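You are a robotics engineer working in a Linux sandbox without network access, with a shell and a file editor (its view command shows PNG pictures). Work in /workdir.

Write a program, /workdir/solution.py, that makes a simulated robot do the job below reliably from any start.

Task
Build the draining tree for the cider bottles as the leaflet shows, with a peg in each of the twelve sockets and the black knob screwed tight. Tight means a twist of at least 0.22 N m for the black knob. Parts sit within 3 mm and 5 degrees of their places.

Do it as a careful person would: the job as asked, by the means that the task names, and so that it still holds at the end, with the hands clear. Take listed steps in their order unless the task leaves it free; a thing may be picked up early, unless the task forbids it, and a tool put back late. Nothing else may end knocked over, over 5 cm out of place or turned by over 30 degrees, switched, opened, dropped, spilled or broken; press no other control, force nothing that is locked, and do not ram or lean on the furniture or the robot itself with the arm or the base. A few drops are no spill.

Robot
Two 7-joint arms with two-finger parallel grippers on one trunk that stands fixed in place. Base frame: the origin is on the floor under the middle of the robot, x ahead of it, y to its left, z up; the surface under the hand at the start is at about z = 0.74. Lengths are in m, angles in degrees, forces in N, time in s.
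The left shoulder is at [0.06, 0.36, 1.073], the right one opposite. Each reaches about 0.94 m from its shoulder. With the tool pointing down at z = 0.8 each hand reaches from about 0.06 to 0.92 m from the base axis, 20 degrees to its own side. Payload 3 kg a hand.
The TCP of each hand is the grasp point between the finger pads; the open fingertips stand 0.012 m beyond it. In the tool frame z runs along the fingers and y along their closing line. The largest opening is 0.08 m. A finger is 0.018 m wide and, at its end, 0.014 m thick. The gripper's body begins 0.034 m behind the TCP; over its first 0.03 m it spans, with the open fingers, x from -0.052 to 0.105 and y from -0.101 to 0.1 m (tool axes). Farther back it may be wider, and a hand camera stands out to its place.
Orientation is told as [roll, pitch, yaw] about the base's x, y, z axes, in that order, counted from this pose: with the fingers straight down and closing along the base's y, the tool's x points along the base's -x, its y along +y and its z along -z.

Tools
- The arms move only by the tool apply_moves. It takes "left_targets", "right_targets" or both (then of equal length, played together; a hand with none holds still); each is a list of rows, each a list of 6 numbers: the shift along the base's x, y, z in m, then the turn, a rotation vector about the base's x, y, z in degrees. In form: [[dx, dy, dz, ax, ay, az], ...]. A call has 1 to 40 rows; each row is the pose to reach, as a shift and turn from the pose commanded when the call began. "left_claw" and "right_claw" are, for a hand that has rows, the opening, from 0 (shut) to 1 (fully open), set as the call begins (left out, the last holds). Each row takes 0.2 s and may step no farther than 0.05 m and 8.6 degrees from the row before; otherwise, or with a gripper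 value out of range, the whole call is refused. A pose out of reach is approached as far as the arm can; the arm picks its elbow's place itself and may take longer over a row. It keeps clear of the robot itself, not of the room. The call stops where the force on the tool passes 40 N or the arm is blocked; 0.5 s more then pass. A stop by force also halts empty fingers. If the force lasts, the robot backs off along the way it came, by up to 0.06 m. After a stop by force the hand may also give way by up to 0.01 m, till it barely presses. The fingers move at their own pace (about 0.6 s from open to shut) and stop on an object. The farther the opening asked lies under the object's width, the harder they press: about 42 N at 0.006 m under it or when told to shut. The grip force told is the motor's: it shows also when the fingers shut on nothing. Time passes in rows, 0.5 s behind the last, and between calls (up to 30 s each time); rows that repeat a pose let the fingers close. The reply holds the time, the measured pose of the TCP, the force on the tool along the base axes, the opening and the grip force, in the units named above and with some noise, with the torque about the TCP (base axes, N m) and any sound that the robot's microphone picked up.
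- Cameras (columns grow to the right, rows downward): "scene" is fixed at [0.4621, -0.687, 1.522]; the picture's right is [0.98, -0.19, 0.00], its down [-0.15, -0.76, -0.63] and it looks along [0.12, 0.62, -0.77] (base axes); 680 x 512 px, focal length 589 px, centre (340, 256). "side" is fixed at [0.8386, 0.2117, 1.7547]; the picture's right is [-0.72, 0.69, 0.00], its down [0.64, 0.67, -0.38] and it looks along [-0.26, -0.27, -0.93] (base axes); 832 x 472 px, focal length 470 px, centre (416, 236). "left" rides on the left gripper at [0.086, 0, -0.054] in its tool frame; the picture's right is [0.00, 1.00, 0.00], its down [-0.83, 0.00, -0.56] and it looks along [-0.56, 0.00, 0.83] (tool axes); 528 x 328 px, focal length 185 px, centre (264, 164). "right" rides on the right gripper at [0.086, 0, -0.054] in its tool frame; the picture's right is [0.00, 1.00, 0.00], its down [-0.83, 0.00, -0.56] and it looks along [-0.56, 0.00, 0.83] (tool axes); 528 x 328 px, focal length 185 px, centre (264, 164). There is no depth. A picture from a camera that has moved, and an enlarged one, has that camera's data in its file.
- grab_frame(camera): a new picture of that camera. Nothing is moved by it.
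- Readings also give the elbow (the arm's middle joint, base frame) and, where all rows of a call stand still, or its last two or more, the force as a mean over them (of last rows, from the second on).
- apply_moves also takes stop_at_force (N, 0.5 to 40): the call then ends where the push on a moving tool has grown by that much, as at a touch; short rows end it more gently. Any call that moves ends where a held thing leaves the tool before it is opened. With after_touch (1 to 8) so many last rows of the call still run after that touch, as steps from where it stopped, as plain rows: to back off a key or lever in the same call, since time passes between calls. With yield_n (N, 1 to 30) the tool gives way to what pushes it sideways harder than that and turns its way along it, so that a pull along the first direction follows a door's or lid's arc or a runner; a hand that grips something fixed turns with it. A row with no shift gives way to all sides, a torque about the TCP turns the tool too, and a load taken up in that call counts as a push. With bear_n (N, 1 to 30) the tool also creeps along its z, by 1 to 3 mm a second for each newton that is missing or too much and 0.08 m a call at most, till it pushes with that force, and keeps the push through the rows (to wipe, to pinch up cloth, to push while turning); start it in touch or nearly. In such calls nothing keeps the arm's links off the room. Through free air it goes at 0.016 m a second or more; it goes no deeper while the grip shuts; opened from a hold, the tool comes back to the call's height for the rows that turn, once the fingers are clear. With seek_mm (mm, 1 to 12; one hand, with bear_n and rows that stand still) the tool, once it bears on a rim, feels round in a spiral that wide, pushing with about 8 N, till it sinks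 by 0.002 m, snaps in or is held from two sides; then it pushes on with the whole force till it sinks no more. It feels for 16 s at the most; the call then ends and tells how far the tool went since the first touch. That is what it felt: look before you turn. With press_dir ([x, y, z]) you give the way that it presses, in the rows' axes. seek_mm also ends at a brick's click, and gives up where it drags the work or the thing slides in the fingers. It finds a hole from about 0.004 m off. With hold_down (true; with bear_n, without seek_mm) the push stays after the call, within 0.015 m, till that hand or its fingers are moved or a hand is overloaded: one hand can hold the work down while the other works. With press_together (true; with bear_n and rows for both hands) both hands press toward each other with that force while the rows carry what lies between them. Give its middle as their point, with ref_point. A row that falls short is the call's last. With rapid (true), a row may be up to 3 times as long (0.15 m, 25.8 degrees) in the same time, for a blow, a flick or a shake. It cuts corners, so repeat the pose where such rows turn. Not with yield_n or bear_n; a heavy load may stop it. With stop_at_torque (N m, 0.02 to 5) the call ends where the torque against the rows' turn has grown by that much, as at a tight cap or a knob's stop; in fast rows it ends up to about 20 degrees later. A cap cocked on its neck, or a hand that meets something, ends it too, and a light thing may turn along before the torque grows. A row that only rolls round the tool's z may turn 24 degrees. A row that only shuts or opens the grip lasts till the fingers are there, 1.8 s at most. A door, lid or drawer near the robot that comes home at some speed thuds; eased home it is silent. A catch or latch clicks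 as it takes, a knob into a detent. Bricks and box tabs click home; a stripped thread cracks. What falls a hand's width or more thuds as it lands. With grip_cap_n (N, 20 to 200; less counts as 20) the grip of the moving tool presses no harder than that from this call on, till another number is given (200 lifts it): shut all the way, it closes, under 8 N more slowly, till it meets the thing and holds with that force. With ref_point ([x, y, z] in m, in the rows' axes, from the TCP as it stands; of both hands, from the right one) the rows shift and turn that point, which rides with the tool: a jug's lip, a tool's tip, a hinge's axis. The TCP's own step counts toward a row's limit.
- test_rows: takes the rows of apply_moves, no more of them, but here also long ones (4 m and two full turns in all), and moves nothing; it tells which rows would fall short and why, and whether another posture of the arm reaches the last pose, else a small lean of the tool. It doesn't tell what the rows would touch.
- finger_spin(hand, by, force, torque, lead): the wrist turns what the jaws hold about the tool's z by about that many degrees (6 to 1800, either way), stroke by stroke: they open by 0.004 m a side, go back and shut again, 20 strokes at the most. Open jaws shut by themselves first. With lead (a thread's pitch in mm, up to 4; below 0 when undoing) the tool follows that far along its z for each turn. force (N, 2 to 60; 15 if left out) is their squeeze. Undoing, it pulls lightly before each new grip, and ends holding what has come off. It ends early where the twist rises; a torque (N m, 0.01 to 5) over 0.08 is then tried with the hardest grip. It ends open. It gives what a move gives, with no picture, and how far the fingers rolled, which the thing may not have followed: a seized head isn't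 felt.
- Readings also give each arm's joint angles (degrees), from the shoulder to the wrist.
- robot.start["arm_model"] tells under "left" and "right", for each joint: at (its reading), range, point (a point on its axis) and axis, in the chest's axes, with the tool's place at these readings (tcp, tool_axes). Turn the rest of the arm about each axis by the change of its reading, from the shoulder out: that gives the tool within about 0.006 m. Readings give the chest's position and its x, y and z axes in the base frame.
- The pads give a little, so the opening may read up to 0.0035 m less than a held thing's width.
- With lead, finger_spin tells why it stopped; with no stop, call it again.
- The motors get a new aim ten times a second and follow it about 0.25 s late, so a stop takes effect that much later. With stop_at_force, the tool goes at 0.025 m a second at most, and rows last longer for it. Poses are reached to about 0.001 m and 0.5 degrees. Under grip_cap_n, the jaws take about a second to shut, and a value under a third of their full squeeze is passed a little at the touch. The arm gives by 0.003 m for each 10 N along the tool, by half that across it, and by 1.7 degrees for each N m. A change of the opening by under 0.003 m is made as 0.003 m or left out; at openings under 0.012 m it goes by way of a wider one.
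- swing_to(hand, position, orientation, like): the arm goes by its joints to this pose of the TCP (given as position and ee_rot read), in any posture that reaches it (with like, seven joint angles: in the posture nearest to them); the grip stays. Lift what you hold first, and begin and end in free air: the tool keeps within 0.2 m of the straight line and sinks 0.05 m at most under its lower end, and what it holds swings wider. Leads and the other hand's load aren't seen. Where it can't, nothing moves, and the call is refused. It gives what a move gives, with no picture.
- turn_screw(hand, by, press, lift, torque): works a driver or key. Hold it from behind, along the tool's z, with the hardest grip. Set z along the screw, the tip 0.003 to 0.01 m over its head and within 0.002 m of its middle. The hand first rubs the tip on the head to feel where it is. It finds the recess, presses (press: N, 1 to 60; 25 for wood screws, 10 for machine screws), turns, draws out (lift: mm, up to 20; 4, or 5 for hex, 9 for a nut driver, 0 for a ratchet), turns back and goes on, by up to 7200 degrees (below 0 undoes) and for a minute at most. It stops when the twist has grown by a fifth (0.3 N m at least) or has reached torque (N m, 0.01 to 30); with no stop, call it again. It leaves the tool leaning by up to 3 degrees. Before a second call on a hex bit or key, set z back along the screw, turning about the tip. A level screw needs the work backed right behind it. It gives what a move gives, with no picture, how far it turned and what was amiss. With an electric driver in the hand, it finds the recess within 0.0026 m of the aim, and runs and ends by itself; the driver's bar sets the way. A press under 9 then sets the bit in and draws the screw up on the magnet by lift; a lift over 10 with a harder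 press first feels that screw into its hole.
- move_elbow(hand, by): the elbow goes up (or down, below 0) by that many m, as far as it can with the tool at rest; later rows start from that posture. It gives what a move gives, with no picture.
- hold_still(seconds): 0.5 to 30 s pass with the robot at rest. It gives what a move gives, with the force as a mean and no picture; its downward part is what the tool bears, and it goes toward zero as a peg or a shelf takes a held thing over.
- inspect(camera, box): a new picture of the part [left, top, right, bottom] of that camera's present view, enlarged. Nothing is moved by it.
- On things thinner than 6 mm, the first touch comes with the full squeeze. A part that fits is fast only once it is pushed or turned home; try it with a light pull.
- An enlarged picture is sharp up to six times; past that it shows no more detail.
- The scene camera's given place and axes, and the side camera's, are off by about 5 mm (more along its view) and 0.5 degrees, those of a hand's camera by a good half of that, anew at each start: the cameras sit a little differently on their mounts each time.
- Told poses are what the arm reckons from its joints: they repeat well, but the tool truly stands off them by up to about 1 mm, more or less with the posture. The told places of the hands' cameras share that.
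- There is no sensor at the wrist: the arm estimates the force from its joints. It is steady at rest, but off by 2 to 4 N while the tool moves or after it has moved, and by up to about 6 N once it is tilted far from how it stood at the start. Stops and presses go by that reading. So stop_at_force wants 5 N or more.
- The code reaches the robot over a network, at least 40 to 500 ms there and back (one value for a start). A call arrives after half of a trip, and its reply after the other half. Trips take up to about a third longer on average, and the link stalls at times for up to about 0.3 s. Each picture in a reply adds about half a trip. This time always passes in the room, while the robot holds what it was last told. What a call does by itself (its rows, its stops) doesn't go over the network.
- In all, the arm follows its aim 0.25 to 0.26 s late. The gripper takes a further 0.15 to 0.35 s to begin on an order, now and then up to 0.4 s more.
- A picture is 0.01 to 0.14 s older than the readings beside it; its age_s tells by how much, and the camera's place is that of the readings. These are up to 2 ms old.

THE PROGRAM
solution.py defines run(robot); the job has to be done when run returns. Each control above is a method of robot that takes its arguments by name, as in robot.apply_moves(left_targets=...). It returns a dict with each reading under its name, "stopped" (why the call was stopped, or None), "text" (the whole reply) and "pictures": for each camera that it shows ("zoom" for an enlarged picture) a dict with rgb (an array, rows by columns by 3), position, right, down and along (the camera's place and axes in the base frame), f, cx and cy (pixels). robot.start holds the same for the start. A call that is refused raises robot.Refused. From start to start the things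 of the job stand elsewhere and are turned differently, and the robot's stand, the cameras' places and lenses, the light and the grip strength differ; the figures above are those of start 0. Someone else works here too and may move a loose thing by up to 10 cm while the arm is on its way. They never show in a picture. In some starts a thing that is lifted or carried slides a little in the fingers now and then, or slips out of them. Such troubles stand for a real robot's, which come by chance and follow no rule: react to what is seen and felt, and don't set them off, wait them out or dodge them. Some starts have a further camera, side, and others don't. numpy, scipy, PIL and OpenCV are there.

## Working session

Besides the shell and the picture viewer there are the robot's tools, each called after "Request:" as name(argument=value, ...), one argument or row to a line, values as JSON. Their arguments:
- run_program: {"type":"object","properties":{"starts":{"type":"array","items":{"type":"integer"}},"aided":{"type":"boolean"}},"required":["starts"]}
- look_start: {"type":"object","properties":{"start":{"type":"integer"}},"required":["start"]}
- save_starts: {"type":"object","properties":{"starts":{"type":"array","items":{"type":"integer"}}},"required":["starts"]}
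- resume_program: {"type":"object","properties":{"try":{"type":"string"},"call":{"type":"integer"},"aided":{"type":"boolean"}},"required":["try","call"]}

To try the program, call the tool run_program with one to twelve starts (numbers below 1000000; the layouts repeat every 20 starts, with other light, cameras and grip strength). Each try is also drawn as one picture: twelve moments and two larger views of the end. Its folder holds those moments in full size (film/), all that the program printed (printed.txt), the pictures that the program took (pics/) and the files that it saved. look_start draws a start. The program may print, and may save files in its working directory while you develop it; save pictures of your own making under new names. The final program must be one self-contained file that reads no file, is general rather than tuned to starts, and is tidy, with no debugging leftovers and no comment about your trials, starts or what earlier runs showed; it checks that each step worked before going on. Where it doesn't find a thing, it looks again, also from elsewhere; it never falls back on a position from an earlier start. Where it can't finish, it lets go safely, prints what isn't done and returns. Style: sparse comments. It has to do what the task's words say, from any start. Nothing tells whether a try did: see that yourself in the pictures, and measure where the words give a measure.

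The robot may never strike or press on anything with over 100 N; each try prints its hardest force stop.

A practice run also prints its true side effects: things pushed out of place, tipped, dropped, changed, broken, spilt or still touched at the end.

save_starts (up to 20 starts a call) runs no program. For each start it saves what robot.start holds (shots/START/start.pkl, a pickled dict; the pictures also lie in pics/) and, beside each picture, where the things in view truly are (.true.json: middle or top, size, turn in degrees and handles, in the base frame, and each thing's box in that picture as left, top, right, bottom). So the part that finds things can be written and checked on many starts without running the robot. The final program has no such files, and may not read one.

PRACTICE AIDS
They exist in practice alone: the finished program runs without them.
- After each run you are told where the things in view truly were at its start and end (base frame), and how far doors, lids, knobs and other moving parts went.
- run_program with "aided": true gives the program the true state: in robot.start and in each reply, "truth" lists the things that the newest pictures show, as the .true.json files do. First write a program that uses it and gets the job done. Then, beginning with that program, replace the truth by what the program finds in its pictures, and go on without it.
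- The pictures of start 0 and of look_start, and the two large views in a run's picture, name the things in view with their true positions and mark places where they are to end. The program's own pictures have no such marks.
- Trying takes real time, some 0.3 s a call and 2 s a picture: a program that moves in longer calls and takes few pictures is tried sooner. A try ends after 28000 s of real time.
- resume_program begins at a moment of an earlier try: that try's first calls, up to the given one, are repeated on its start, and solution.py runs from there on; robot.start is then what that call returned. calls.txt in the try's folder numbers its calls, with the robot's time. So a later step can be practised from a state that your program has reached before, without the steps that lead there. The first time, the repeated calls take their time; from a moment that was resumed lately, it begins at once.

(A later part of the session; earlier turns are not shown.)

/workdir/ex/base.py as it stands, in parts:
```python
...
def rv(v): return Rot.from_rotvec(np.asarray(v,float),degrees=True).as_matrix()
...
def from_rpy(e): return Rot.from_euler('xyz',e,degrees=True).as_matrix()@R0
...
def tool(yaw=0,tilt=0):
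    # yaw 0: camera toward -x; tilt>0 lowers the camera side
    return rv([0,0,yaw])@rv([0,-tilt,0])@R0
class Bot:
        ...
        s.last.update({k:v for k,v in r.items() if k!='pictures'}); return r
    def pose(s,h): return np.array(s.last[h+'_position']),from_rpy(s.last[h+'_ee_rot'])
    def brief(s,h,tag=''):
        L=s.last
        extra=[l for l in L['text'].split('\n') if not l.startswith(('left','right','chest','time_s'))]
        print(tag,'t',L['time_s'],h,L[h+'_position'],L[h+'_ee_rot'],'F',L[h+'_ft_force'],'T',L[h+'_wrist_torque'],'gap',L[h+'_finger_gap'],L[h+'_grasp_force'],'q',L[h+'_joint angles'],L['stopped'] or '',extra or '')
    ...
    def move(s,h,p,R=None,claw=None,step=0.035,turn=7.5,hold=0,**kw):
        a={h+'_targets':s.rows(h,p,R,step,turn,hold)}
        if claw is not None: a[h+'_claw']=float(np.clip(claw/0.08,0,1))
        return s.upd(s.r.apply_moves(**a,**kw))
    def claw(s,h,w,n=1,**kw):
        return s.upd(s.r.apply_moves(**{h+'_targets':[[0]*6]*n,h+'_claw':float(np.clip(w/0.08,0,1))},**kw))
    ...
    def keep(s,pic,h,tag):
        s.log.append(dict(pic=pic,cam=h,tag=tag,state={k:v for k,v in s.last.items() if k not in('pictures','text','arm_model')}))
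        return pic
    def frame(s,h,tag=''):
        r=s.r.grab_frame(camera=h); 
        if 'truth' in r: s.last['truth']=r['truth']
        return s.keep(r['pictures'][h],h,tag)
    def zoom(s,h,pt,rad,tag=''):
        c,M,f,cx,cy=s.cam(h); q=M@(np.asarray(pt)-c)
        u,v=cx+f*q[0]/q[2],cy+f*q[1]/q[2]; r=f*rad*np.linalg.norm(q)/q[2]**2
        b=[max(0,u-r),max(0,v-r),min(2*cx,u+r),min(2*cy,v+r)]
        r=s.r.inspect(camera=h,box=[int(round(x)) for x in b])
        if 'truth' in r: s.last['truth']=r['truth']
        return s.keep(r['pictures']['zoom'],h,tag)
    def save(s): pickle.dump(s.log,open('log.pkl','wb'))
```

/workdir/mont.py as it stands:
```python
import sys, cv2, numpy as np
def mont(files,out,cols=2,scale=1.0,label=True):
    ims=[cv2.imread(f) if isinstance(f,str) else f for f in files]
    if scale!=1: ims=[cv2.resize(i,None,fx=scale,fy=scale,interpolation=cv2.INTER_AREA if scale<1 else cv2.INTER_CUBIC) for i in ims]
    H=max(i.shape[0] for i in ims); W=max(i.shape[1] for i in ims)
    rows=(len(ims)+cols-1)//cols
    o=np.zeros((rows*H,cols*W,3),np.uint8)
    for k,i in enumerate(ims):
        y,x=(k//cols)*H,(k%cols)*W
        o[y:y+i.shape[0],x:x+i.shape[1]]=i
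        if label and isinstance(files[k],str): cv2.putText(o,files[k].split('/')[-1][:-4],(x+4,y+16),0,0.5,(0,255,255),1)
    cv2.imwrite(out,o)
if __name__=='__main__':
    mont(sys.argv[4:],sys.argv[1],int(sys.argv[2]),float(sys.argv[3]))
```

View /workdir/v/a.png

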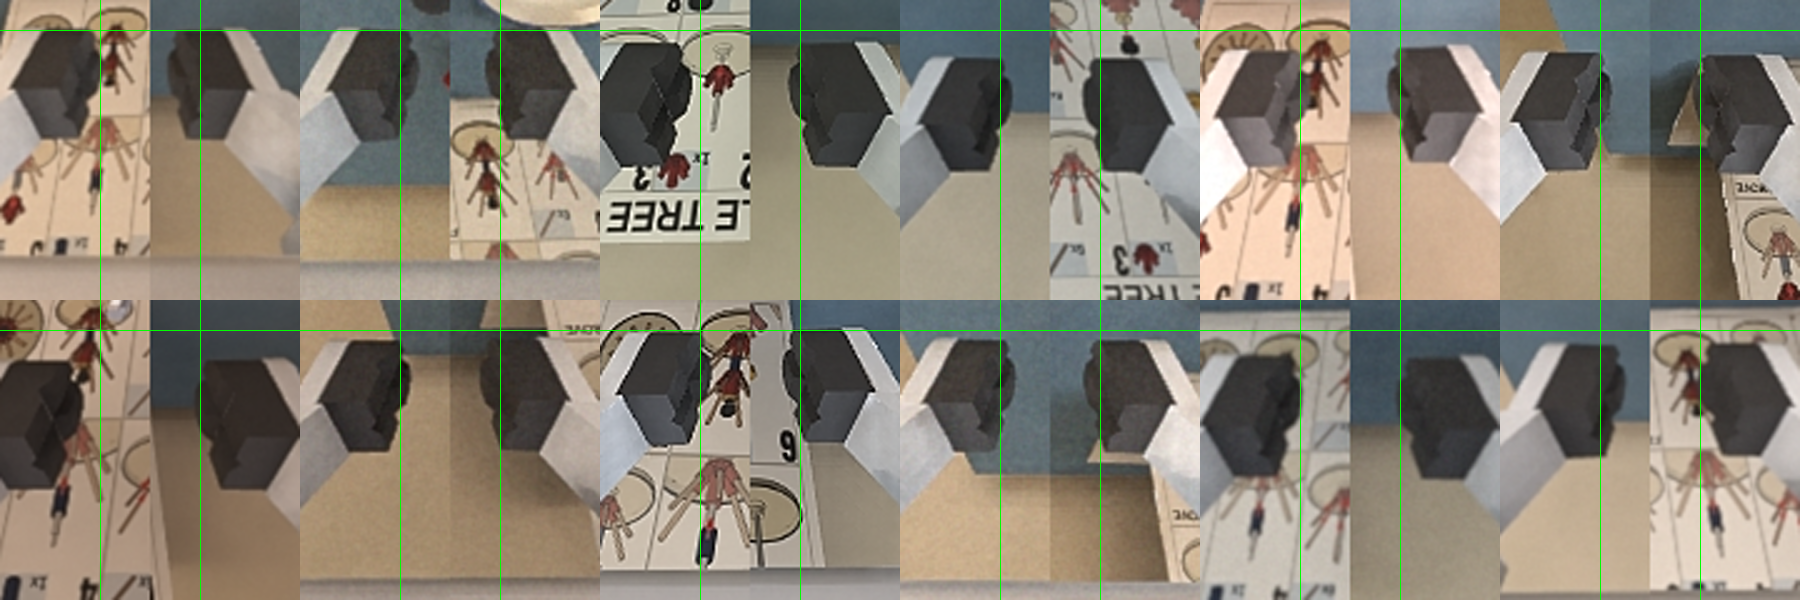

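```bash
cd /workdir; cat > ex/fitter.py <<'EOF'
from scipy.ndimage import gaussian_filter1d
def unit(v):
    v=np.asarray(v,float); return v/np.maximum(np.linalg.norm(v,axis=-1,keepdims=True),1e-12)
class View:
    def __init__(s,rgb,C,M,f,cx,cy):
        s.rgb,s.C,s.M,s.f,s.c=rgb,np.asarray(C,float),np.asarray(M,float),f,np.array([cx,cy])
    def at(s,C,M): return View(s.rgb,C,M,s.f,*s.c)
    def project(s,P):
        q=(np.asarray(P)-s.C)@s.M.T
        return s.c+s.f*q[...,:2]/np.maximum(q[...,2:],1e-4)
    def ray(s,uv):
        q=(np.asarray(uv,float)-s.c)/s.f
        return unit(q@s.M[:2]+s.M[2])
    def sample(s,uv):
        uv=np.asarray(uv,np.float32)-0.5
        return cv2.remap(s.rgb,uv[...,0],uv[...,1],cv2.INTER_LINEAR,borderMode=cv2.BORDER_REPLICATE)
    def inside(s,uv,m=0):
        return (uv[...,0]>m)&(uv[...,1]>m)&(uv[...,0]<s.rgb.shape[1]-m)&(uv[...,1]<s.rgb.shape[0]-m)
def hits(C,D,cyl):
    # entry distance of each ray into the nearest cylinder
    A,B,r=cyl[:,:3],cyl[:,3:6],cyl[:,6]
    L=np.linalg.norm(B-A,axis=1); d=(B-A)/L[:,None]
    w=C-A; h=(w*d).sum(1); dd=D@d.T
    a=np.maximum(1-dd**2,1e-12); b=D@w.T-dd*h; c=(w*w).sum(1)-h*h-r*r
    disc=b*b-a*c; sq=np.sqrt(np.maximum(disc,0))
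    dd=np.where(np.abs(dd)<1e-9,1e-9,dd)
    t0,t1=-h/dd,(L-h)/dd
    lo=np.maximum((-b-sq)/a,np.minimum(t0,t1)); hi=np.minimum((-b+sq)/a,np.maximum(t0,t1))
    return np.where((disc>0)&(lo<hi)&(hi>0),lo,np.inf).min(1)
def outline(cyl,C,counts):
    # per cylinder: side lines and both end circles; returns points, tangents, inner reference, owner, part
    X,T,I,K,W=[],[],[],[],[]
    for k,(c,(ns,na,nb)) in enumerate(zip(cyl,counts)):
        A,B,r=c[:3],c[3:6],c[6]; d=unit(B-A); w=C-A; w=w-(w@d)*d; D=np.linalg.norm(w)
        e1=w/D; e2=np.cross(d,e1)
        if ns:
            cs=min(r/D,1); sn=np.sqrt(1-cs*cs); m=A+((np.arange(ns)+0.5)/ns)[:,None]*(B-A)
            for g in(1,-1):
                X.append(m+r*(cs*e1+g*sn*e2)); T.append(np.tile(d,(ns,1))); I.append(m); K+=[k]*ns; W+=[0]*ns
        for n,E,part in((na,A,1),(nb,B,2)):
            if n:
                a=(np.arange(n)+0.5)[:,None]*2*np.pi/n
                X.append(E+r*(np.cos(a)*e1+np.sin(a)*e2)); T.append(np.cos(a)*e2-np.sin(a)*e1); I.append(np.tile(E,(n,1))); K+=[k]*n; W+=[part]*n
    return np.vstack(X),np.vstack(T),np.vstack(I),np.array(K),np.array(W)
def edges(view,U,N,reach,colour=None,pol=None):
    st=0.5 if reach<6 else 1.0
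    pad=int(4/st); n=int(reach/st)+pad
    t=np.arange(-n,n+1)*st
    P=view.sample(U[:,None]+t[None,:,None]*N[:,None]).astype(np.float32)
    Tn=np.stack([-N[:,1],N[:,0]],1)
    for g in(-1,1): P+=view.sample(U[:,None]+g*Tn[:,None]+t[None,:,None]*N[:,None])
    P/=3
    G=gaussian_filter1d(P,0.9/st,axis=1,order=1)/st
    mag=np.linalg.norm(G,axis=2)
    k=int(2.5/st); ins,out=np.roll(P,k,1),np.roll(P,-k,1)
    sc=mag.copy()
    if colour is not None:
        ev=np.clip(colour(ins)-colour(out),0,1)
        if pol is not None: ev=np.where(pol[:,None]!=0,(G.sum(2)*pol[:,None]>0)*colour(out),ev)
        sc=np.sqrt(mag)*ev
    peak=(mag>=np.roll(mag,1,1))&(mag>np.roll(mag,-1,1))&(mag>2)
    sc=sc*peak*(1-0.5*(t/t[-1])**2); sc[:,:pad]=0; sc[:,-pad:]=0
    j=sc.argmax(1).clip(1,len(t)-2); i=np.arange(len(U))
    a,b,c=mag[i,j-1],mag[i,j],mag[i,j+1]
    off=t[j]+st*0.5*(a-c)/np.minimum(a-2*b+c,-1e-6)
    return off,sc[i,j]>0.6
def fit(scene,x0,sig,reaches=(20,12,6,3,3),draw=None):
    # scene(x) -> list of (view, cylinders, counts, holes, colour)
    x=np.array(x0,float); x0=x.copy(); sig=np.asarray(sig,float)
    for reach in reaches:
        obs=[]
        for v,cyl,counts,holes,colour in scene(x):
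            X,T,I,K,W=outline(cyl,v.C,counts)
            U=v.project(X); t=unit(v.project(X+1e-4*T)-U); N=np.stack([t[:,1],-t[:,0]],1)
            N*=np.sign((N*(U-v.project(I))).sum(1))[:,None]
            hole=np.isin(K,holes); solid=np.delete(cyl,holes,0)
            first=hits(v.C,v.ray(U+1.0*N),solid)
            ok=np.where(hole,first>np.linalg.norm(X-v.C,axis=1)-0.002,np.isinf(first)&np.isinf(hits(v.C,v.ray(U+3.0*N),solid)))&v.inside(U,4)
            idx=np.flatnonzero(ok)
            off,good=edges(v,U[idx],N[idx],reach,colour,hole[idx]*1)
            obs.append((idx[good],N[idx[good]],U[idx[good]]+off[good,None]*N[idx[good]],len(idx)))
        def res(x):
            return np.concatenate([((v.project(outline(cyl,v.C,counts)[0][i])-E)*N).sum(1) for (v,cyl,counts,_,_),(i,N,E,_) in zip(scene(x),obs)])
        r=res(x); J=np.stack([(res(x+1e-3*s*e)-r)/1e-3 for s,e in zip(sig,np.eye(len(x)))],1)
        z0=(x-x0)/sig; dz=np.zeros(len(x))
        for it in range(8):
            e=r+J@dz; s=max(0.4,1.48*np.median(np.abs(e))); w=1/(1+(e/(1.5*s))**2)**2/(s*s*8)
            H=J.T@(w[:,None]*J)+np.eye(len(x))
            dz=-np.linalg.solve(H,J.T@(w*r)+z0)
        x=x+dz*sig
    e=r+J@dz
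    if draw is not None:
        k=0
        for (v,*_),(i,N,E,n) in zip(scene(x),obs):
            im=cv2.resize(v.rgb[:,:,::-1].astype(np.uint8),None,fx=2,fy=2,interpolation=cv2.INTER_CUBIC)
            for p,nn,ee in zip(E,N,e[k:k+len(E)]):
                cv2.line(im,tuple(np.int32(2*p)),tuple(np.int32(2*(p+5*ee*nn))),(0,255,255),1)
                cv2.circle(im,tuple(np.int32(2*p)),1,(0,255,0),-1)
            k+=len(E); draw.append(im)
    return x,dict(med=np.median(np.abs(e)),inl=(np.abs(e)<1).sum()/sum(o[3] for o in obs),n=len(e),sd=np.sqrt(np.diag(np.linalg.inv(H)))*sig)
def red(P):
    r,g,b=P[...,0],P[...,1],P[...,2]
    return np.clip(((r-g)/(r+g+10)-0.15)/0.2,0,1)
PITCH=34.2
def mount(x):
    c,s=np.cos(np.radians(PITCH)),np.sin(np.radians(PITCH))
    return np.array([0.086,0,-0.054])+x[:3],np.array([[0,1,0],[-c,0,-s],[-s,0,c]])@rv(x[3:6]).T
def logview(l,x,told=False):
    P=l['pic'];h=l['cam']; m,Mm=mount(x)
    if told:
        m0,M0=mount(np.zeros(6)); M=np.array([P['right'],P['down'],P['along']]); R=M.T@M0; R=Rot.from_matrix(R).as_matrix(); p=P['position']-R@m0
    else: p=np.array(l['state'][h+'_position']);R=from_rpy(l['state'][h+'_ee_rot'])
    return View(P['rgb'],p+R@m,Mm@R.T,P['f'],P['cx'],P['cy'])
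EOF
cat > t1.py <<'EOF'
exec(open('ex/base.py').read()); exec(open('ex/fitter.py').read())
from mont import mont
L=pickle.load(open('runs/004_start0/log.pkl','rb'))[7:13]
def hub(p,yaw,g):
    rt,ht,rf,hf,rm,zm,tilt,rs,rb=g
    cyl=[[0,0,0,0,0,ht,rt],[0,0,0,0,0,hf,rf],[0,0,ht-0.001,0,0,ht,rb]]; cnt=[(16,0,40),(2,40,40),(0,0,30)]
    for k in range(6):
        a=np.radians(yaw+60*k); e=np.array([np.cos(a),np.sin(a),0]); d=e*np.sin(np.radians(tilt))+[0,0,np.cos(np.radians(tilt))]
        m=rm*e+[0,0,zm]; cyl.append([*(m-0.038*d),*m,rs]); cnt.append((14,0,30))
    cyl=np.array(cyl); cyl[:,:3]+=p; cyl[:,3:6]+=p
    return cyl,cnt,[2],red
g0=[0.0125,0.066,0.025,0.005,0.036,0.042,35,0.008,0.007]; gs=[0.002,1e-6,0.003,0.002,0.003,0.003,5,0.001,0.001]
for told in (False,True):
    def scene(x): return [(logview(l,x[4:10],told),*hub(x[:3],x[3],x[10:19])) for l in L]
    x0=[0.782,-0.366,0.74,152]+[0]*6+g0; sg=[0.003]*3+[5]+[0.003]*3+[0.4]*3+gs
    D=[]
    x,q=fit(scene,x0,sg,(25,20,12,8,6,3,3),D); print(x[:4]*[1000,1000,1000,1],x[4:7]*1000,x[7:10],x[10:]*1000,q['med'],q['inl'])
    # free pose per view
    def scene2(y): return [(logview(l,x[4:10],told),*hub(y[9+4*i:12+4*i],y[12+4*i],y[:9])) for i,l in enumerate(L)]
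    D=[]
    y,q=fit(scene2,np.r_[x[10:19],np.tile(x[:4],6)],gs+[0.001,0.001,0.001,1]*6,(6,3,3),D); print(y[:9]*1000,q['sd'][:9]*1000,q['med'],q['inl']); print((y[9:].reshape(6,4)-x[:4])*[1000,1000,1000,1])
mont([d[:,200:860] for d in D],'v/a.png',3)
EOF
time python3 t1.py
```

```text
[ 782.2028 -366.325   740.0537  151.5631] [ 1.8052 -0.4599 -5.6929] [-0.0452 -0.3988  0.0645] [   12.9411    66.        24.9612     4.4706    36.4055    34.1279 35799.8137     8.3188     7.5247] 0.5356318370558574 0.7719799857040743
[   12.841     66.        25.1418     3.877     36.4283    34.0552 35691.2677     8.3039     7.5206] [  0.085    0.001    0.1379   0.7032   0.1069   0.1312 422.6025   0.0343   0.0462] 0.38253026966392306 0.8822684852835606
[[-0.2953 -0.2015 -0.2155  0.0006]
 [ 0.0165 -0.013   0.5024 -0.0117]
 [-0.0094  0.2305 -0.1036  0.0488]
 [ 0.0113 -0.27    0.055   0.0706]
 [ 0.1291  0.1462  0.0387 -0.1037]
 [ 0.1213  0.0953  0.0341  0.0253]]
[ 781.9618 -367.0172  739.5998  151.4809] [ 0.4675 -0.5842 -2.8852] [-0.1479 -0.46    0.2048] [   12.6878    66.        24.3919     5.7451    35.7426    34.8224 35021.75       8.1699     7.4048] 0.4430616005652318 0.8312993539124193
[   12.6324    66.        24.4137     5.8001    35.7914    34.6004 35206.3487     8.1956     7.4021] [  0.0835   0.001    0.1441   0.757    0.1085   0.1347 408.3912   0.0343   0.0453] 0.3784702442921519 0.8826493880489561
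[[ 0.2002 -0.0342 -0.2716  0.0821]
 [-0.0974 -0.1029  0.4773  0.0121]
 [ 0.1348  0.427  -0.1594 -0.0417]
 [ 0.0135  0.1282  0.0513  0.1858]
 [-0.0885 -0.122  -0.0655 -0.0018]
 [ 0.0823 -0.047  -0.1215 -0.0364]]
real	0m4.452s
user	0m5.108s
sys	0m0.080s
```

View /workdir/v/a.png

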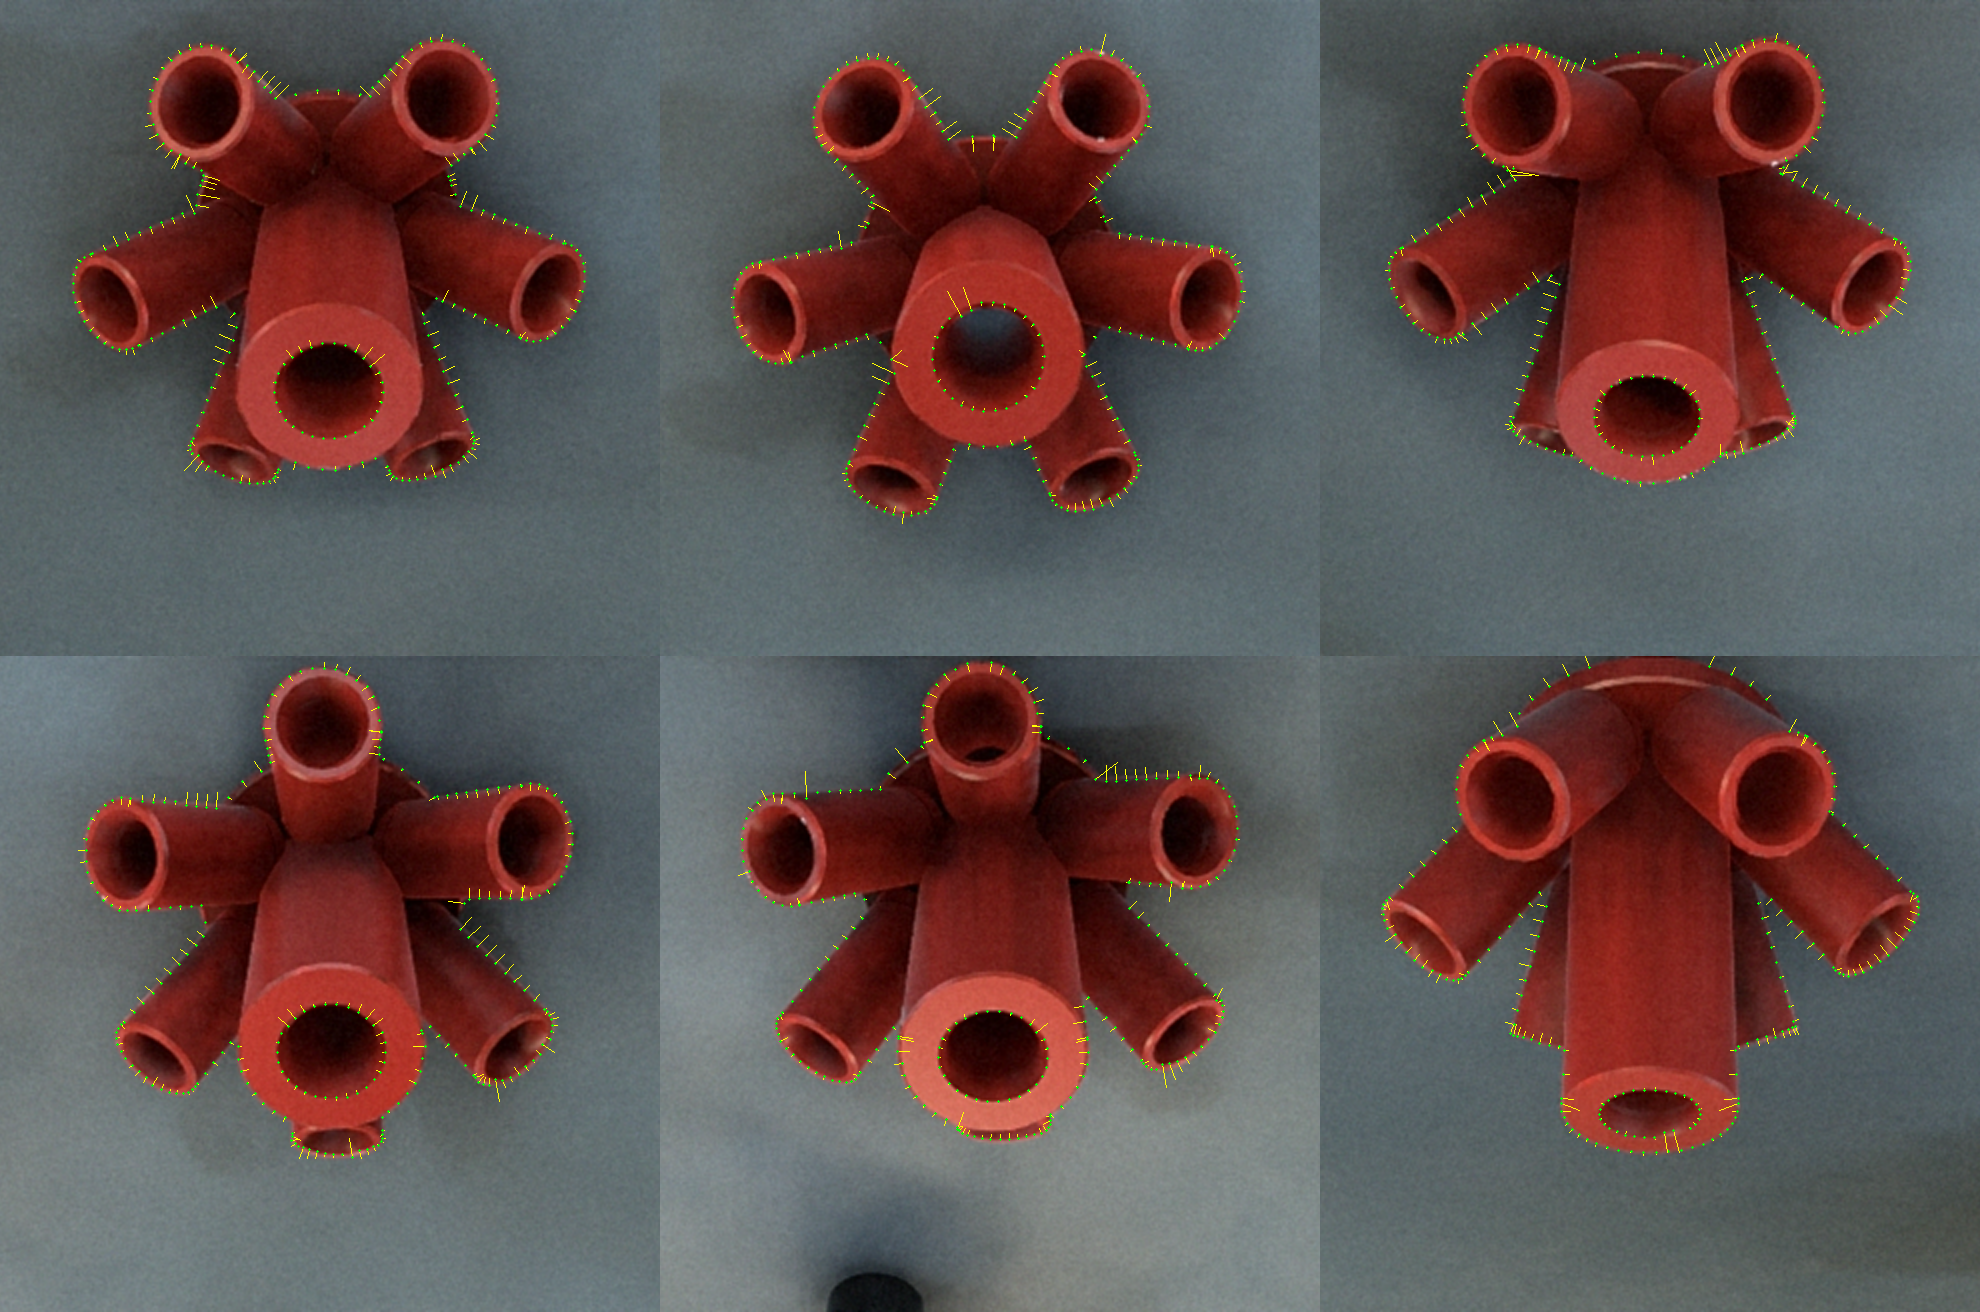

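```bash
cd /workdir; python3 - <<'EOF'
from rect import *
s=pickle.load(open('shots/0/start.pkl','rb')); P=s['pictures']['scene']
def back(u,v,z):
    d=P['along']+P['right']*(u-P['cx'])/P['f']+P['down']*(v-P['cy'])/P['f']
    return P['position']+d*(z-P['position'][2])/d[2]
print(back(446,420,0.765),back(278,437,0.747),back(522,385,0.773))
EOF
cat > ex/e2.py <<'EOF'
import time
def look(b,h,pt,yaw,tilt,dist,rad,tag,zmin=0.84):
    R=tool(yaw,tilt); d=R@[-0.45,0,0.893]; pt=np.array(pt)
    p=pt-d*dist-R@[0.086,0,-0.054]
    if p[2]<zmin: p=p-d*(zmin-p[2])/-d[2]
    b.move(h,p,R); b.zoom(h,pt,rad,tag)
def run(robot):
    b=Bot(robot); t0=time.time()
    try:
        b.move('left',[0.5,0.3,1.1],tool(0,-34)); b.frame('left','survey')
        b.move('right',[0.55,-0.25,1.1],tool(0,-34)); b.frame('right','survey')
        for h in('left','right'):
            for g in (0.08,0.04,0.012):
                b.claw(h,g); b.brief(h)
                b.keep(robot.inspect(camera=h,box=[264-int(g*1000)-50,195,264+int(g*1000)+50,280])['pictures']['zoom'],h,'fingers')
            b.claw(h,0.08)
        knob=[0.676,-0.404,0.76]; washer=[0.438,-0.395,0.745]
        for yaw,tilt in [(0,0),(60,20),(-60,45),(0,-20)]: look(b,'right',knob,yaw,tilt,0.13,0.04,'knob',0.83)
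        b.move('right',[0.5,-0.45,0.95],tool(30,0))
        for yaw,tilt in [(30,0),(90,35),(60,-20)]: look(b,'right',washer,yaw,tilt,0.13,0.04,'washer',0.90)
        for yaw,tilt in [(0,0),(60,20),(-60,-20)]: look(b,'right',[0.495,-0.25,0.8],yaw,tilt,0.2,0.10,'block',0.90)
        b.move('right',[0.55,-0.15,1.05],tool(45,0))
        for yaw,tilt in [(45,0),(90,30),(45,45)]: look(b,'right',[0.602,-0.02,0.78],yaw,tilt,0.25,0.05,'foot',1.0); b.frame('right','dish')
        for yaw,tilt in [(0,0),(-60,30),(-90,-20)]: look(b,'left',[0.413,0.372,0.762],yaw,tilt,0.13,0.04,'spacer',0.84)
    finally:
        b.save(); print('real',time.time()-t0)
EOF
cat ex/base.py ex/e2.py > solution.py
```

```text
[ 0.6654 -0.3883  0.765 ] [ 0.4391 -0.3614  0.747 ] [ 0.7826 -0.3622  0.773 ]
```

Request:
run_program(
  starts=[0],
  aided=true,
)

```text
start 0: the program ran to its end; ended at 64 s after 55 calls; force stops 0; side effects: none; picture: runs/005_start0/film.png
truly, at the start (base frame, m): enamel drip dish middle [0.602, -0.02, 0.856], turned -72.0 degrees; six-socket hub middle [0.75, 0.197, 0.773], turned 104.0 degrees; tree peg middle [0.598, 0.29, 0.799], turned -111.0 degrees; tree peg middle [0.581, 0.245, 0.799], turned -111.0 degrees; tree peg middle [0.564, 0.2, 0.799], turned -111.0 degrees; tree peg middle [0.643, 0.273, 0.799], turned -111.0 degrees; tree peg middle [0.626, 0.228, 0.799], turned -111.0 degrees; tree peg middle [0.608, 0.183, 0.799], turned -111.0 degrees; six-socket hub middle [0.782, -0.366, 0.773], turned 152.0 degrees; tree peg middle [0.477, -0.2, 0.799], turned -96.0 degrees; tree peg middle [0.472, -0.248, 0.799], turned -96.0 degrees; tree peg middle [0.466, -0.295, 0.799], turned -96.0 degrees; tree peg middle [0.525, -0.205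, 0.799], turned -96.0 degrees; tree peg middle [0.519, -0.253, 0.799], turned -96.0 degrees; tree peg middle [0.514, -0.301, 0.799], turned -96.0 degrees; blue spacer middle [0.413, 0.372, 0.762], turned 160.0 degrees
truly, at the end (base frame, m): enamel drip dish middle [0.602, -0.02, 0.856], turned -72.0 degrees; six-socket hub middle [0.75, 0.197, 0.773], turned 104.0 degrees; tree peg middle [0.598, 0.29, 0.799], turned -111.0 degrees; tree peg middle [0.581, 0.245, 0.799], turned -111.0 degrees; tree peg middle [0.564, 0.2, 0.799], turned -111.0 degrees; tree peg middle [0.643, 0.273, 0.799], turned -111.0 degrees; tree peg middle [0.626, 0.228, 0.799], turned -111.0 degrees; tree peg middle [0.608, 0.183, 0.799], turned -111.0 degrees; six-socket hub middle [0.782, -0.366, 0.773], turned 152.0 degrees; tree peg middle [0.477, -0.2, 0.799], turned -96.0 degrees; tree peg middle [0.472, -0.248, 0.799], turned -96.0 degrees; tree peg middle [0.466, -0.295, 0.799], turned -96.0 degrees; tree peg middle [0.525, -0.205, 0.799], turned -96.0 degrees; tree peg middle [0.519, -0.253, 0.799], turned -96.0 degrees; tree peg middle [0.514, -0.301, 0.799], turned -96.0 degrees; blue spacer middle [0.413, 0.372, 0.762], turned 160.0 degrees
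 t 4.6 left [0.4998, 0.3003, 1.1] [0.2, 34.1, 0.2] F [0.4, -3.6, 1.0] T [0.24, -0.07, -0.39] gap 0.08 0.1 q [10.8, 3.0, -4.8, 108.5, 3.5, 102.5, 5.7]  
 t 5.9 left [0.4999, 0.3003, 1.1] [0.2, 34.1, 0.2] F [0.5, -3.6, 0.8] T [0.24, -0.04, -0.39] gap 0.04 0.0 q [10.8, 3.0, -4.8, 108.5, 3.5, 102.5, 5.7]  
 t 7.1 left [0.4998, 0.3003, 1.1] [0.2, 34.1, 0.2] F [0.6, -3.7, 0.9] T [0.25, -0.05, -0.4] gap 0.012 0.0 q [10.8, 3.0, -4.8, 108.5, 3.5, 102.5, 5.7]  
 t 9.6 right [0.5496, -0.2503, 1.0998] [-0.2, 33.9, 0.1] F [-0.3, -1.5, 0.9] T [0.44, -0.08, 0.1] gap 0.08 0.1 q [7.8, 13.0, 2.6, 95.4, 5.2, 105.1, 10.2]  
 t 11.0 right [0.5496, -0.2503, 1.0998] [-0.2, 33.9, 0.1] F [-0.4, -1.7, 1.0] T [0.47, -0.11, 0.11] gap 0.04 0.0 q [7.8, 13.0, 2.6, 95.4, 5.2, 105.1, 10.2]  
 t 12.3 right [0.5496, -0.2503, 1.0998] [-0.2, 33.9, 0.1] F [-0.4, -1.6, 1.0] T [0.45, -0.09, 0.12] gap 0.012 0.0 q [7.8, 13.0, 2.6, 95.4, 5.2, 105.1, 10.2]  
real 57.74923515319824
```

```bash
cd /workdir; R=$(ls -d runs/* | tail -1); python3 mont.py v/a.png 5 0.72 $(ls $R/pics/*.png | grep -v 000_ )
```

```text
(no output)
```

View /workdir/v/a.png

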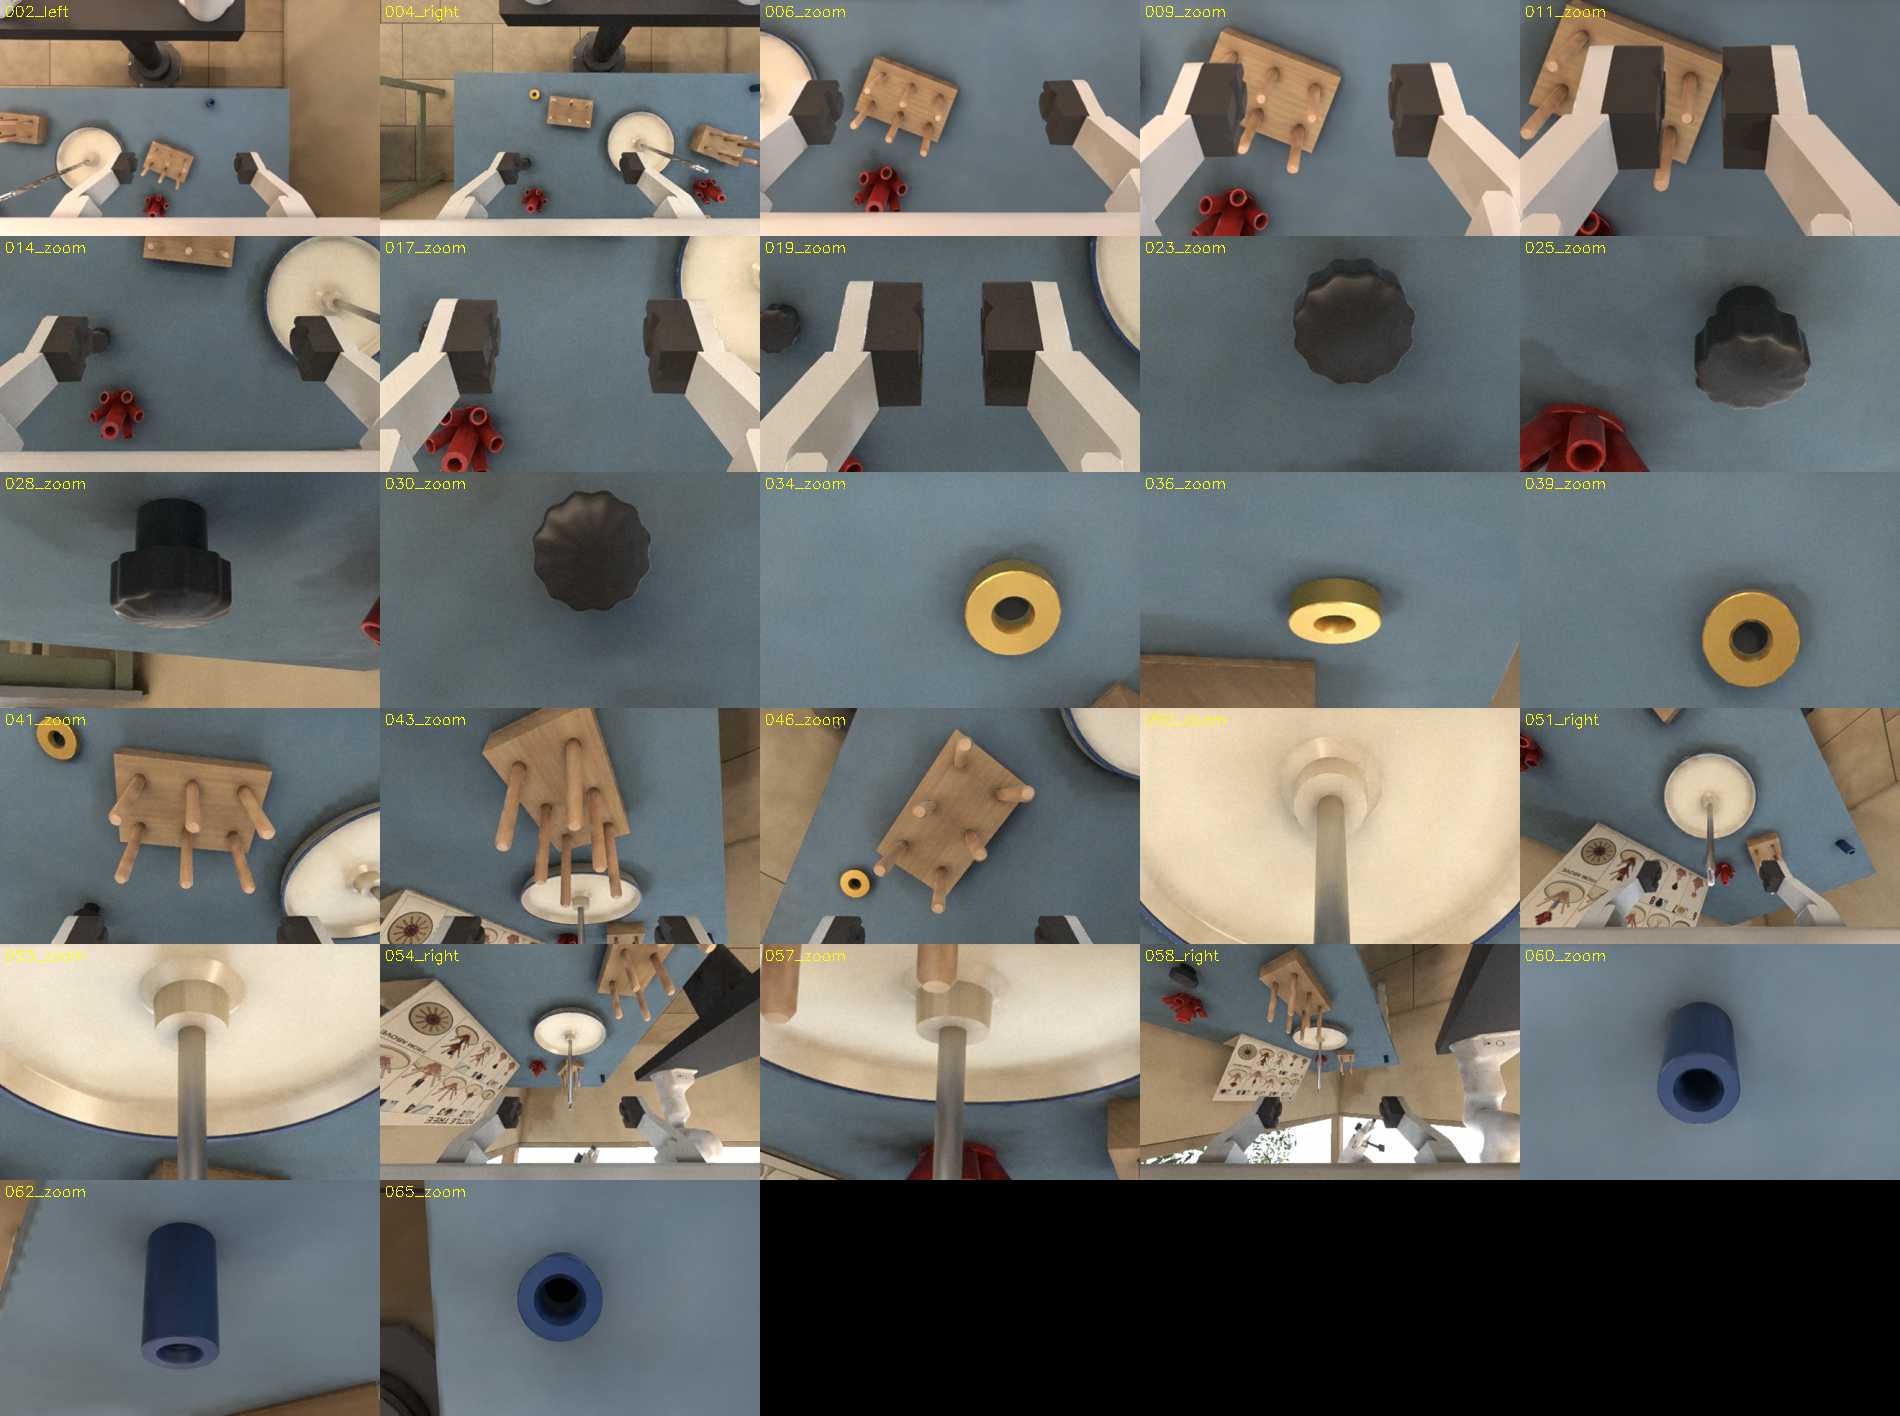

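```bash
cd /workdir; cat > t2.py <<'EOF'
exec(open('ex/base.py').read()); exec(open('ex/fitter.py').read())
from mont import mont
L4=pickle.load(open('runs/004_start0/log.pkl','rb')); L5=pickle.load(open('runs/005_start0/log.pkl','rb'))
def tag(L,t): return [l for l in L if l['tag']==t]
def shift(cyl,p):
    cyl=np.array(cyl,float); cyl[:,:3]+=p; cyl[:,3:6]+=p; return cyl
def hub(p,yaw,g):
    rt,rf,hf,zm,rs,rb=g; ht=0.066; tilt=35; rm=0.0431-rs*0.819
    cyl=[[0,0,0,0,0,ht,rt],[0,0,0,0,0,hf,rf],[0,0,ht-0.001,0,0,ht,rb]]; cnt=[(16,0,40),(2,40,40),(0,0,30)]
    for k in range(6):
        a=np.radians(yaw+60*k); e=np.array([np.cos(a),np.sin(a),0]); d=e*np.sin(np.radians(tilt))+[0,0,np.cos(np.radians(tilt))]
        m=rm*e+[0,0,zm]; cyl.append([*(m-0.034*d),*m,rs]); cnt.append((14,0,30))
    return shift(cyl,p),cnt,[2],red
def yellow(P):
    r,g,b=P[...,0],P[...,1],P[...,2]; return np.clip(((r+g)/2-b)/((r+g)/2+b+10)/0.25,0,1)
def dark(P): return np.clip(1.6-P.mean(-1)/60,0,1)
def washer(p,g): return shift([[0,0,0,0,0,g[1],g[0]],[0,0,g[1]-0.001,0,0,g[1],g[2]]],p),[(4,50,50),(0,0,20)],[1],yellow
def knob(p,g): return shift([[0,0,0,0,0,g[1],g[0]],[0,0,g[1],0,0,g[3],g[2]]],p),[(8,40,0),(8,70,70)],[],None
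def rod(p,g): return shift([[0,0,0.04,0,0,g[1],g[0]],[0,0,g[1],0,0,g[3],g[2]],[0,0,g[3],0,0,0.232,g[4]]],p),[(80,0,20),(15,0,20),(0,0,20)],[],None
def rim(p,g): return shift([[0,0,g[1]-0.002,0,0,g[1],g[0]]],p),[(0,0,90)],[],lambda P:np.clip((P[...,0]-P[...,2])/(P[...,0]+P[...,2]+1)/0.1+0.5,0,1)
def pegs(p,yaw,g):
    R=rv([0,0,yaw]); c=[]
    for i in(-1,0,1):
        for j in(-.5,.5):
            q=R@[i*g[0],j*g[1],0]; c.append([q[0],q[1],0.035,q[0],q[1],0.114-g[3],g[2]]); c.append([q[0],q[1],0.11,q[0],q[1],0.114,g[4]])
    return shift(c,p),[(20,0,12),(0,0,12)]*6,[],None
P=dict(m=([1.2e-3,-.5e-3,-4e-3,0,-.3,0],[0.003]*3+[0.4]*3),z=([0.74],[0.001]),
 hp=([0.7822,-0.3663,151.5],[0.002,0.002,3]),hg=([0.0128,0.025,0.005,0.0345,0.0083,0.0075],[0.001]*6),
 wp=([0.4391,-0.364],[0.004]*2),wg=([0.017,0.010,0.007],[0.002]*3),
 kp=([0.6654,-0.391],[0.004]*2),kg=([0.011,0.016,0.018,0.030],[0.003]*4),
 rp=([0.602,-0.020],[0.002]*2),rg=([0.006,0.212,0.004,0.231,0.003],[0.001,0.003,0.001,0.001,0.001]),dg=([0.108,0.024],[0.003,0.003]),
 pp=([0.4955,-0.2503,-96],[0.002,0.002,2]),pg=([0.048,0.048,0.005,0.0015,0.0035],[0.0005]*5))
x0=np.concatenate([v[0] for v in P.values()]); sg=np.concatenate([v[1] for v in P.values()])
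def un(x):
    o={};k=0
    for n,v in P.items(): o[n]=x[k:k+len(v[0])]; k+=len(v[0])
    return o
import sys
for told in (False,True):
  def scene(x):
    o=un(x); V=lambda l:logview(l,o['m'],told); p=lambda n:np.r_[o[n][:2],o['z']]
    return [(V(l),*hub(p('hp'),o['hp'][2],o['hg'])) for l in tag(L4,'hub')]+[(V(l),*washer(p('wp'),o['wg'])) for l in tag(L5,'washer')]+[(V(l),*knob(p('kp'),o['kg'])) for l in tag(L5,'knob')]+\
      [(V(l),*rod(p('rp'),o['rg'])) for l in tag(L4,'rod')]+[(V(l),*rim(p('rp'),o['dg'])) for l in tag(L4,'dish')+tag(L5,'dish')[:1]]+[(V(l),*pegs(p('pp'),o['pp'][2],o['pg'])) for l in tag(L5,'block')]
  D=[]
  x,q=fit(scene,x0,sg,(20,15,10,8,6,4,3),D)
  for (n,v),s in zip(un(x).items(),un(q['sd']).values()): print(n,(v*1000).round(2),(s*1000).round(2))
  print(q['med'],q['inl'])
mont([d[:,150:900] for d in D[6:]],'v/a.png',5,0.52)
EOF
time python3 t2.py
```

```text
m [   1.24   -0.96   -5.54 -161.4  -254.59 -110.12] [ 0.18  0.09  0.17 33.45 61.63 65.81]
z [740.04] [0.11]
hp [   782.23   -366.31 151678.28] [ 0.03  0.03 88.2 ]
hg [12.91 24.92  4.65 34.03  8.33  7.48] [0.09 0.12 0.71 0.11 0.03 0.05]
wp [ 438.48 -364.98] [0.2  0.31]
wg [16.68  8.42  6.7 ] [0.25 0.41 0.18]
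kp [ 665.9  -391.65] [0.07 0.09]
kg [10.82 14.65 17.94 31.49] [0.17 0.27 0.07 0.16]
rp [601.69 -19.81] [0.04 0.05]
rg [  5.97 212.66   4.03 231.17   3.41] [0.03 0.2  0.03 0.16 0.12]
dg [108.68  22.39] [0.29 0.8 ]
pp [   495.37   -250.59 -96162.13] [ 0.06  0.07 93.13]
pg [48.29 48.26  5.07  1.91  3.75] [0.08 0.12 0.04 0.23 0.15]
0.4053917714939614 0.7185770750988142
m [   1.56   -0.92   -5.03 -109.02 -430.66 -105.91] [ 0.15  0.08  0.15 28.28 50.07 55.53]
z [739.75] [0.1]
hp [   781.88   -367.06 151774.17] [ 0.03  0.03 74.56]
hg [12.9  24.92  4.7  34.39  8.25  7.53] [0.07 0.1  0.58 0.1  0.03 0.04]
wp [ 438.13 -365.38] [0.16 0.26]
wg [16.91  9.75  7.15] [0.19 0.35 0.12]
kp [ 664.88 -390.53] [0.06 0.08]
kg [10.41 16.3  18.54 31.42] [0.15 0.22 0.05 0.13]
rp [601.74 -19.96] [0.04 0.04]
rg [  6.06 211.96   4.02 231.06   3.3 ] [0.02 0.25 0.03 0.14 0.11]
dg [108.92  22.18] [0.24 0.67]
pp [   495.09   -251.11 -96160.58] [ 0.05  0.06 78.79]
pg [48.26 48.27  5.07  1.81  3.68] [0.07 0.1  0.03 0.2  0.16]
0.3424290398213781 0.7459016393442623
real	0m10.225s
user	0m11.684s
sys	0m0.175s
```

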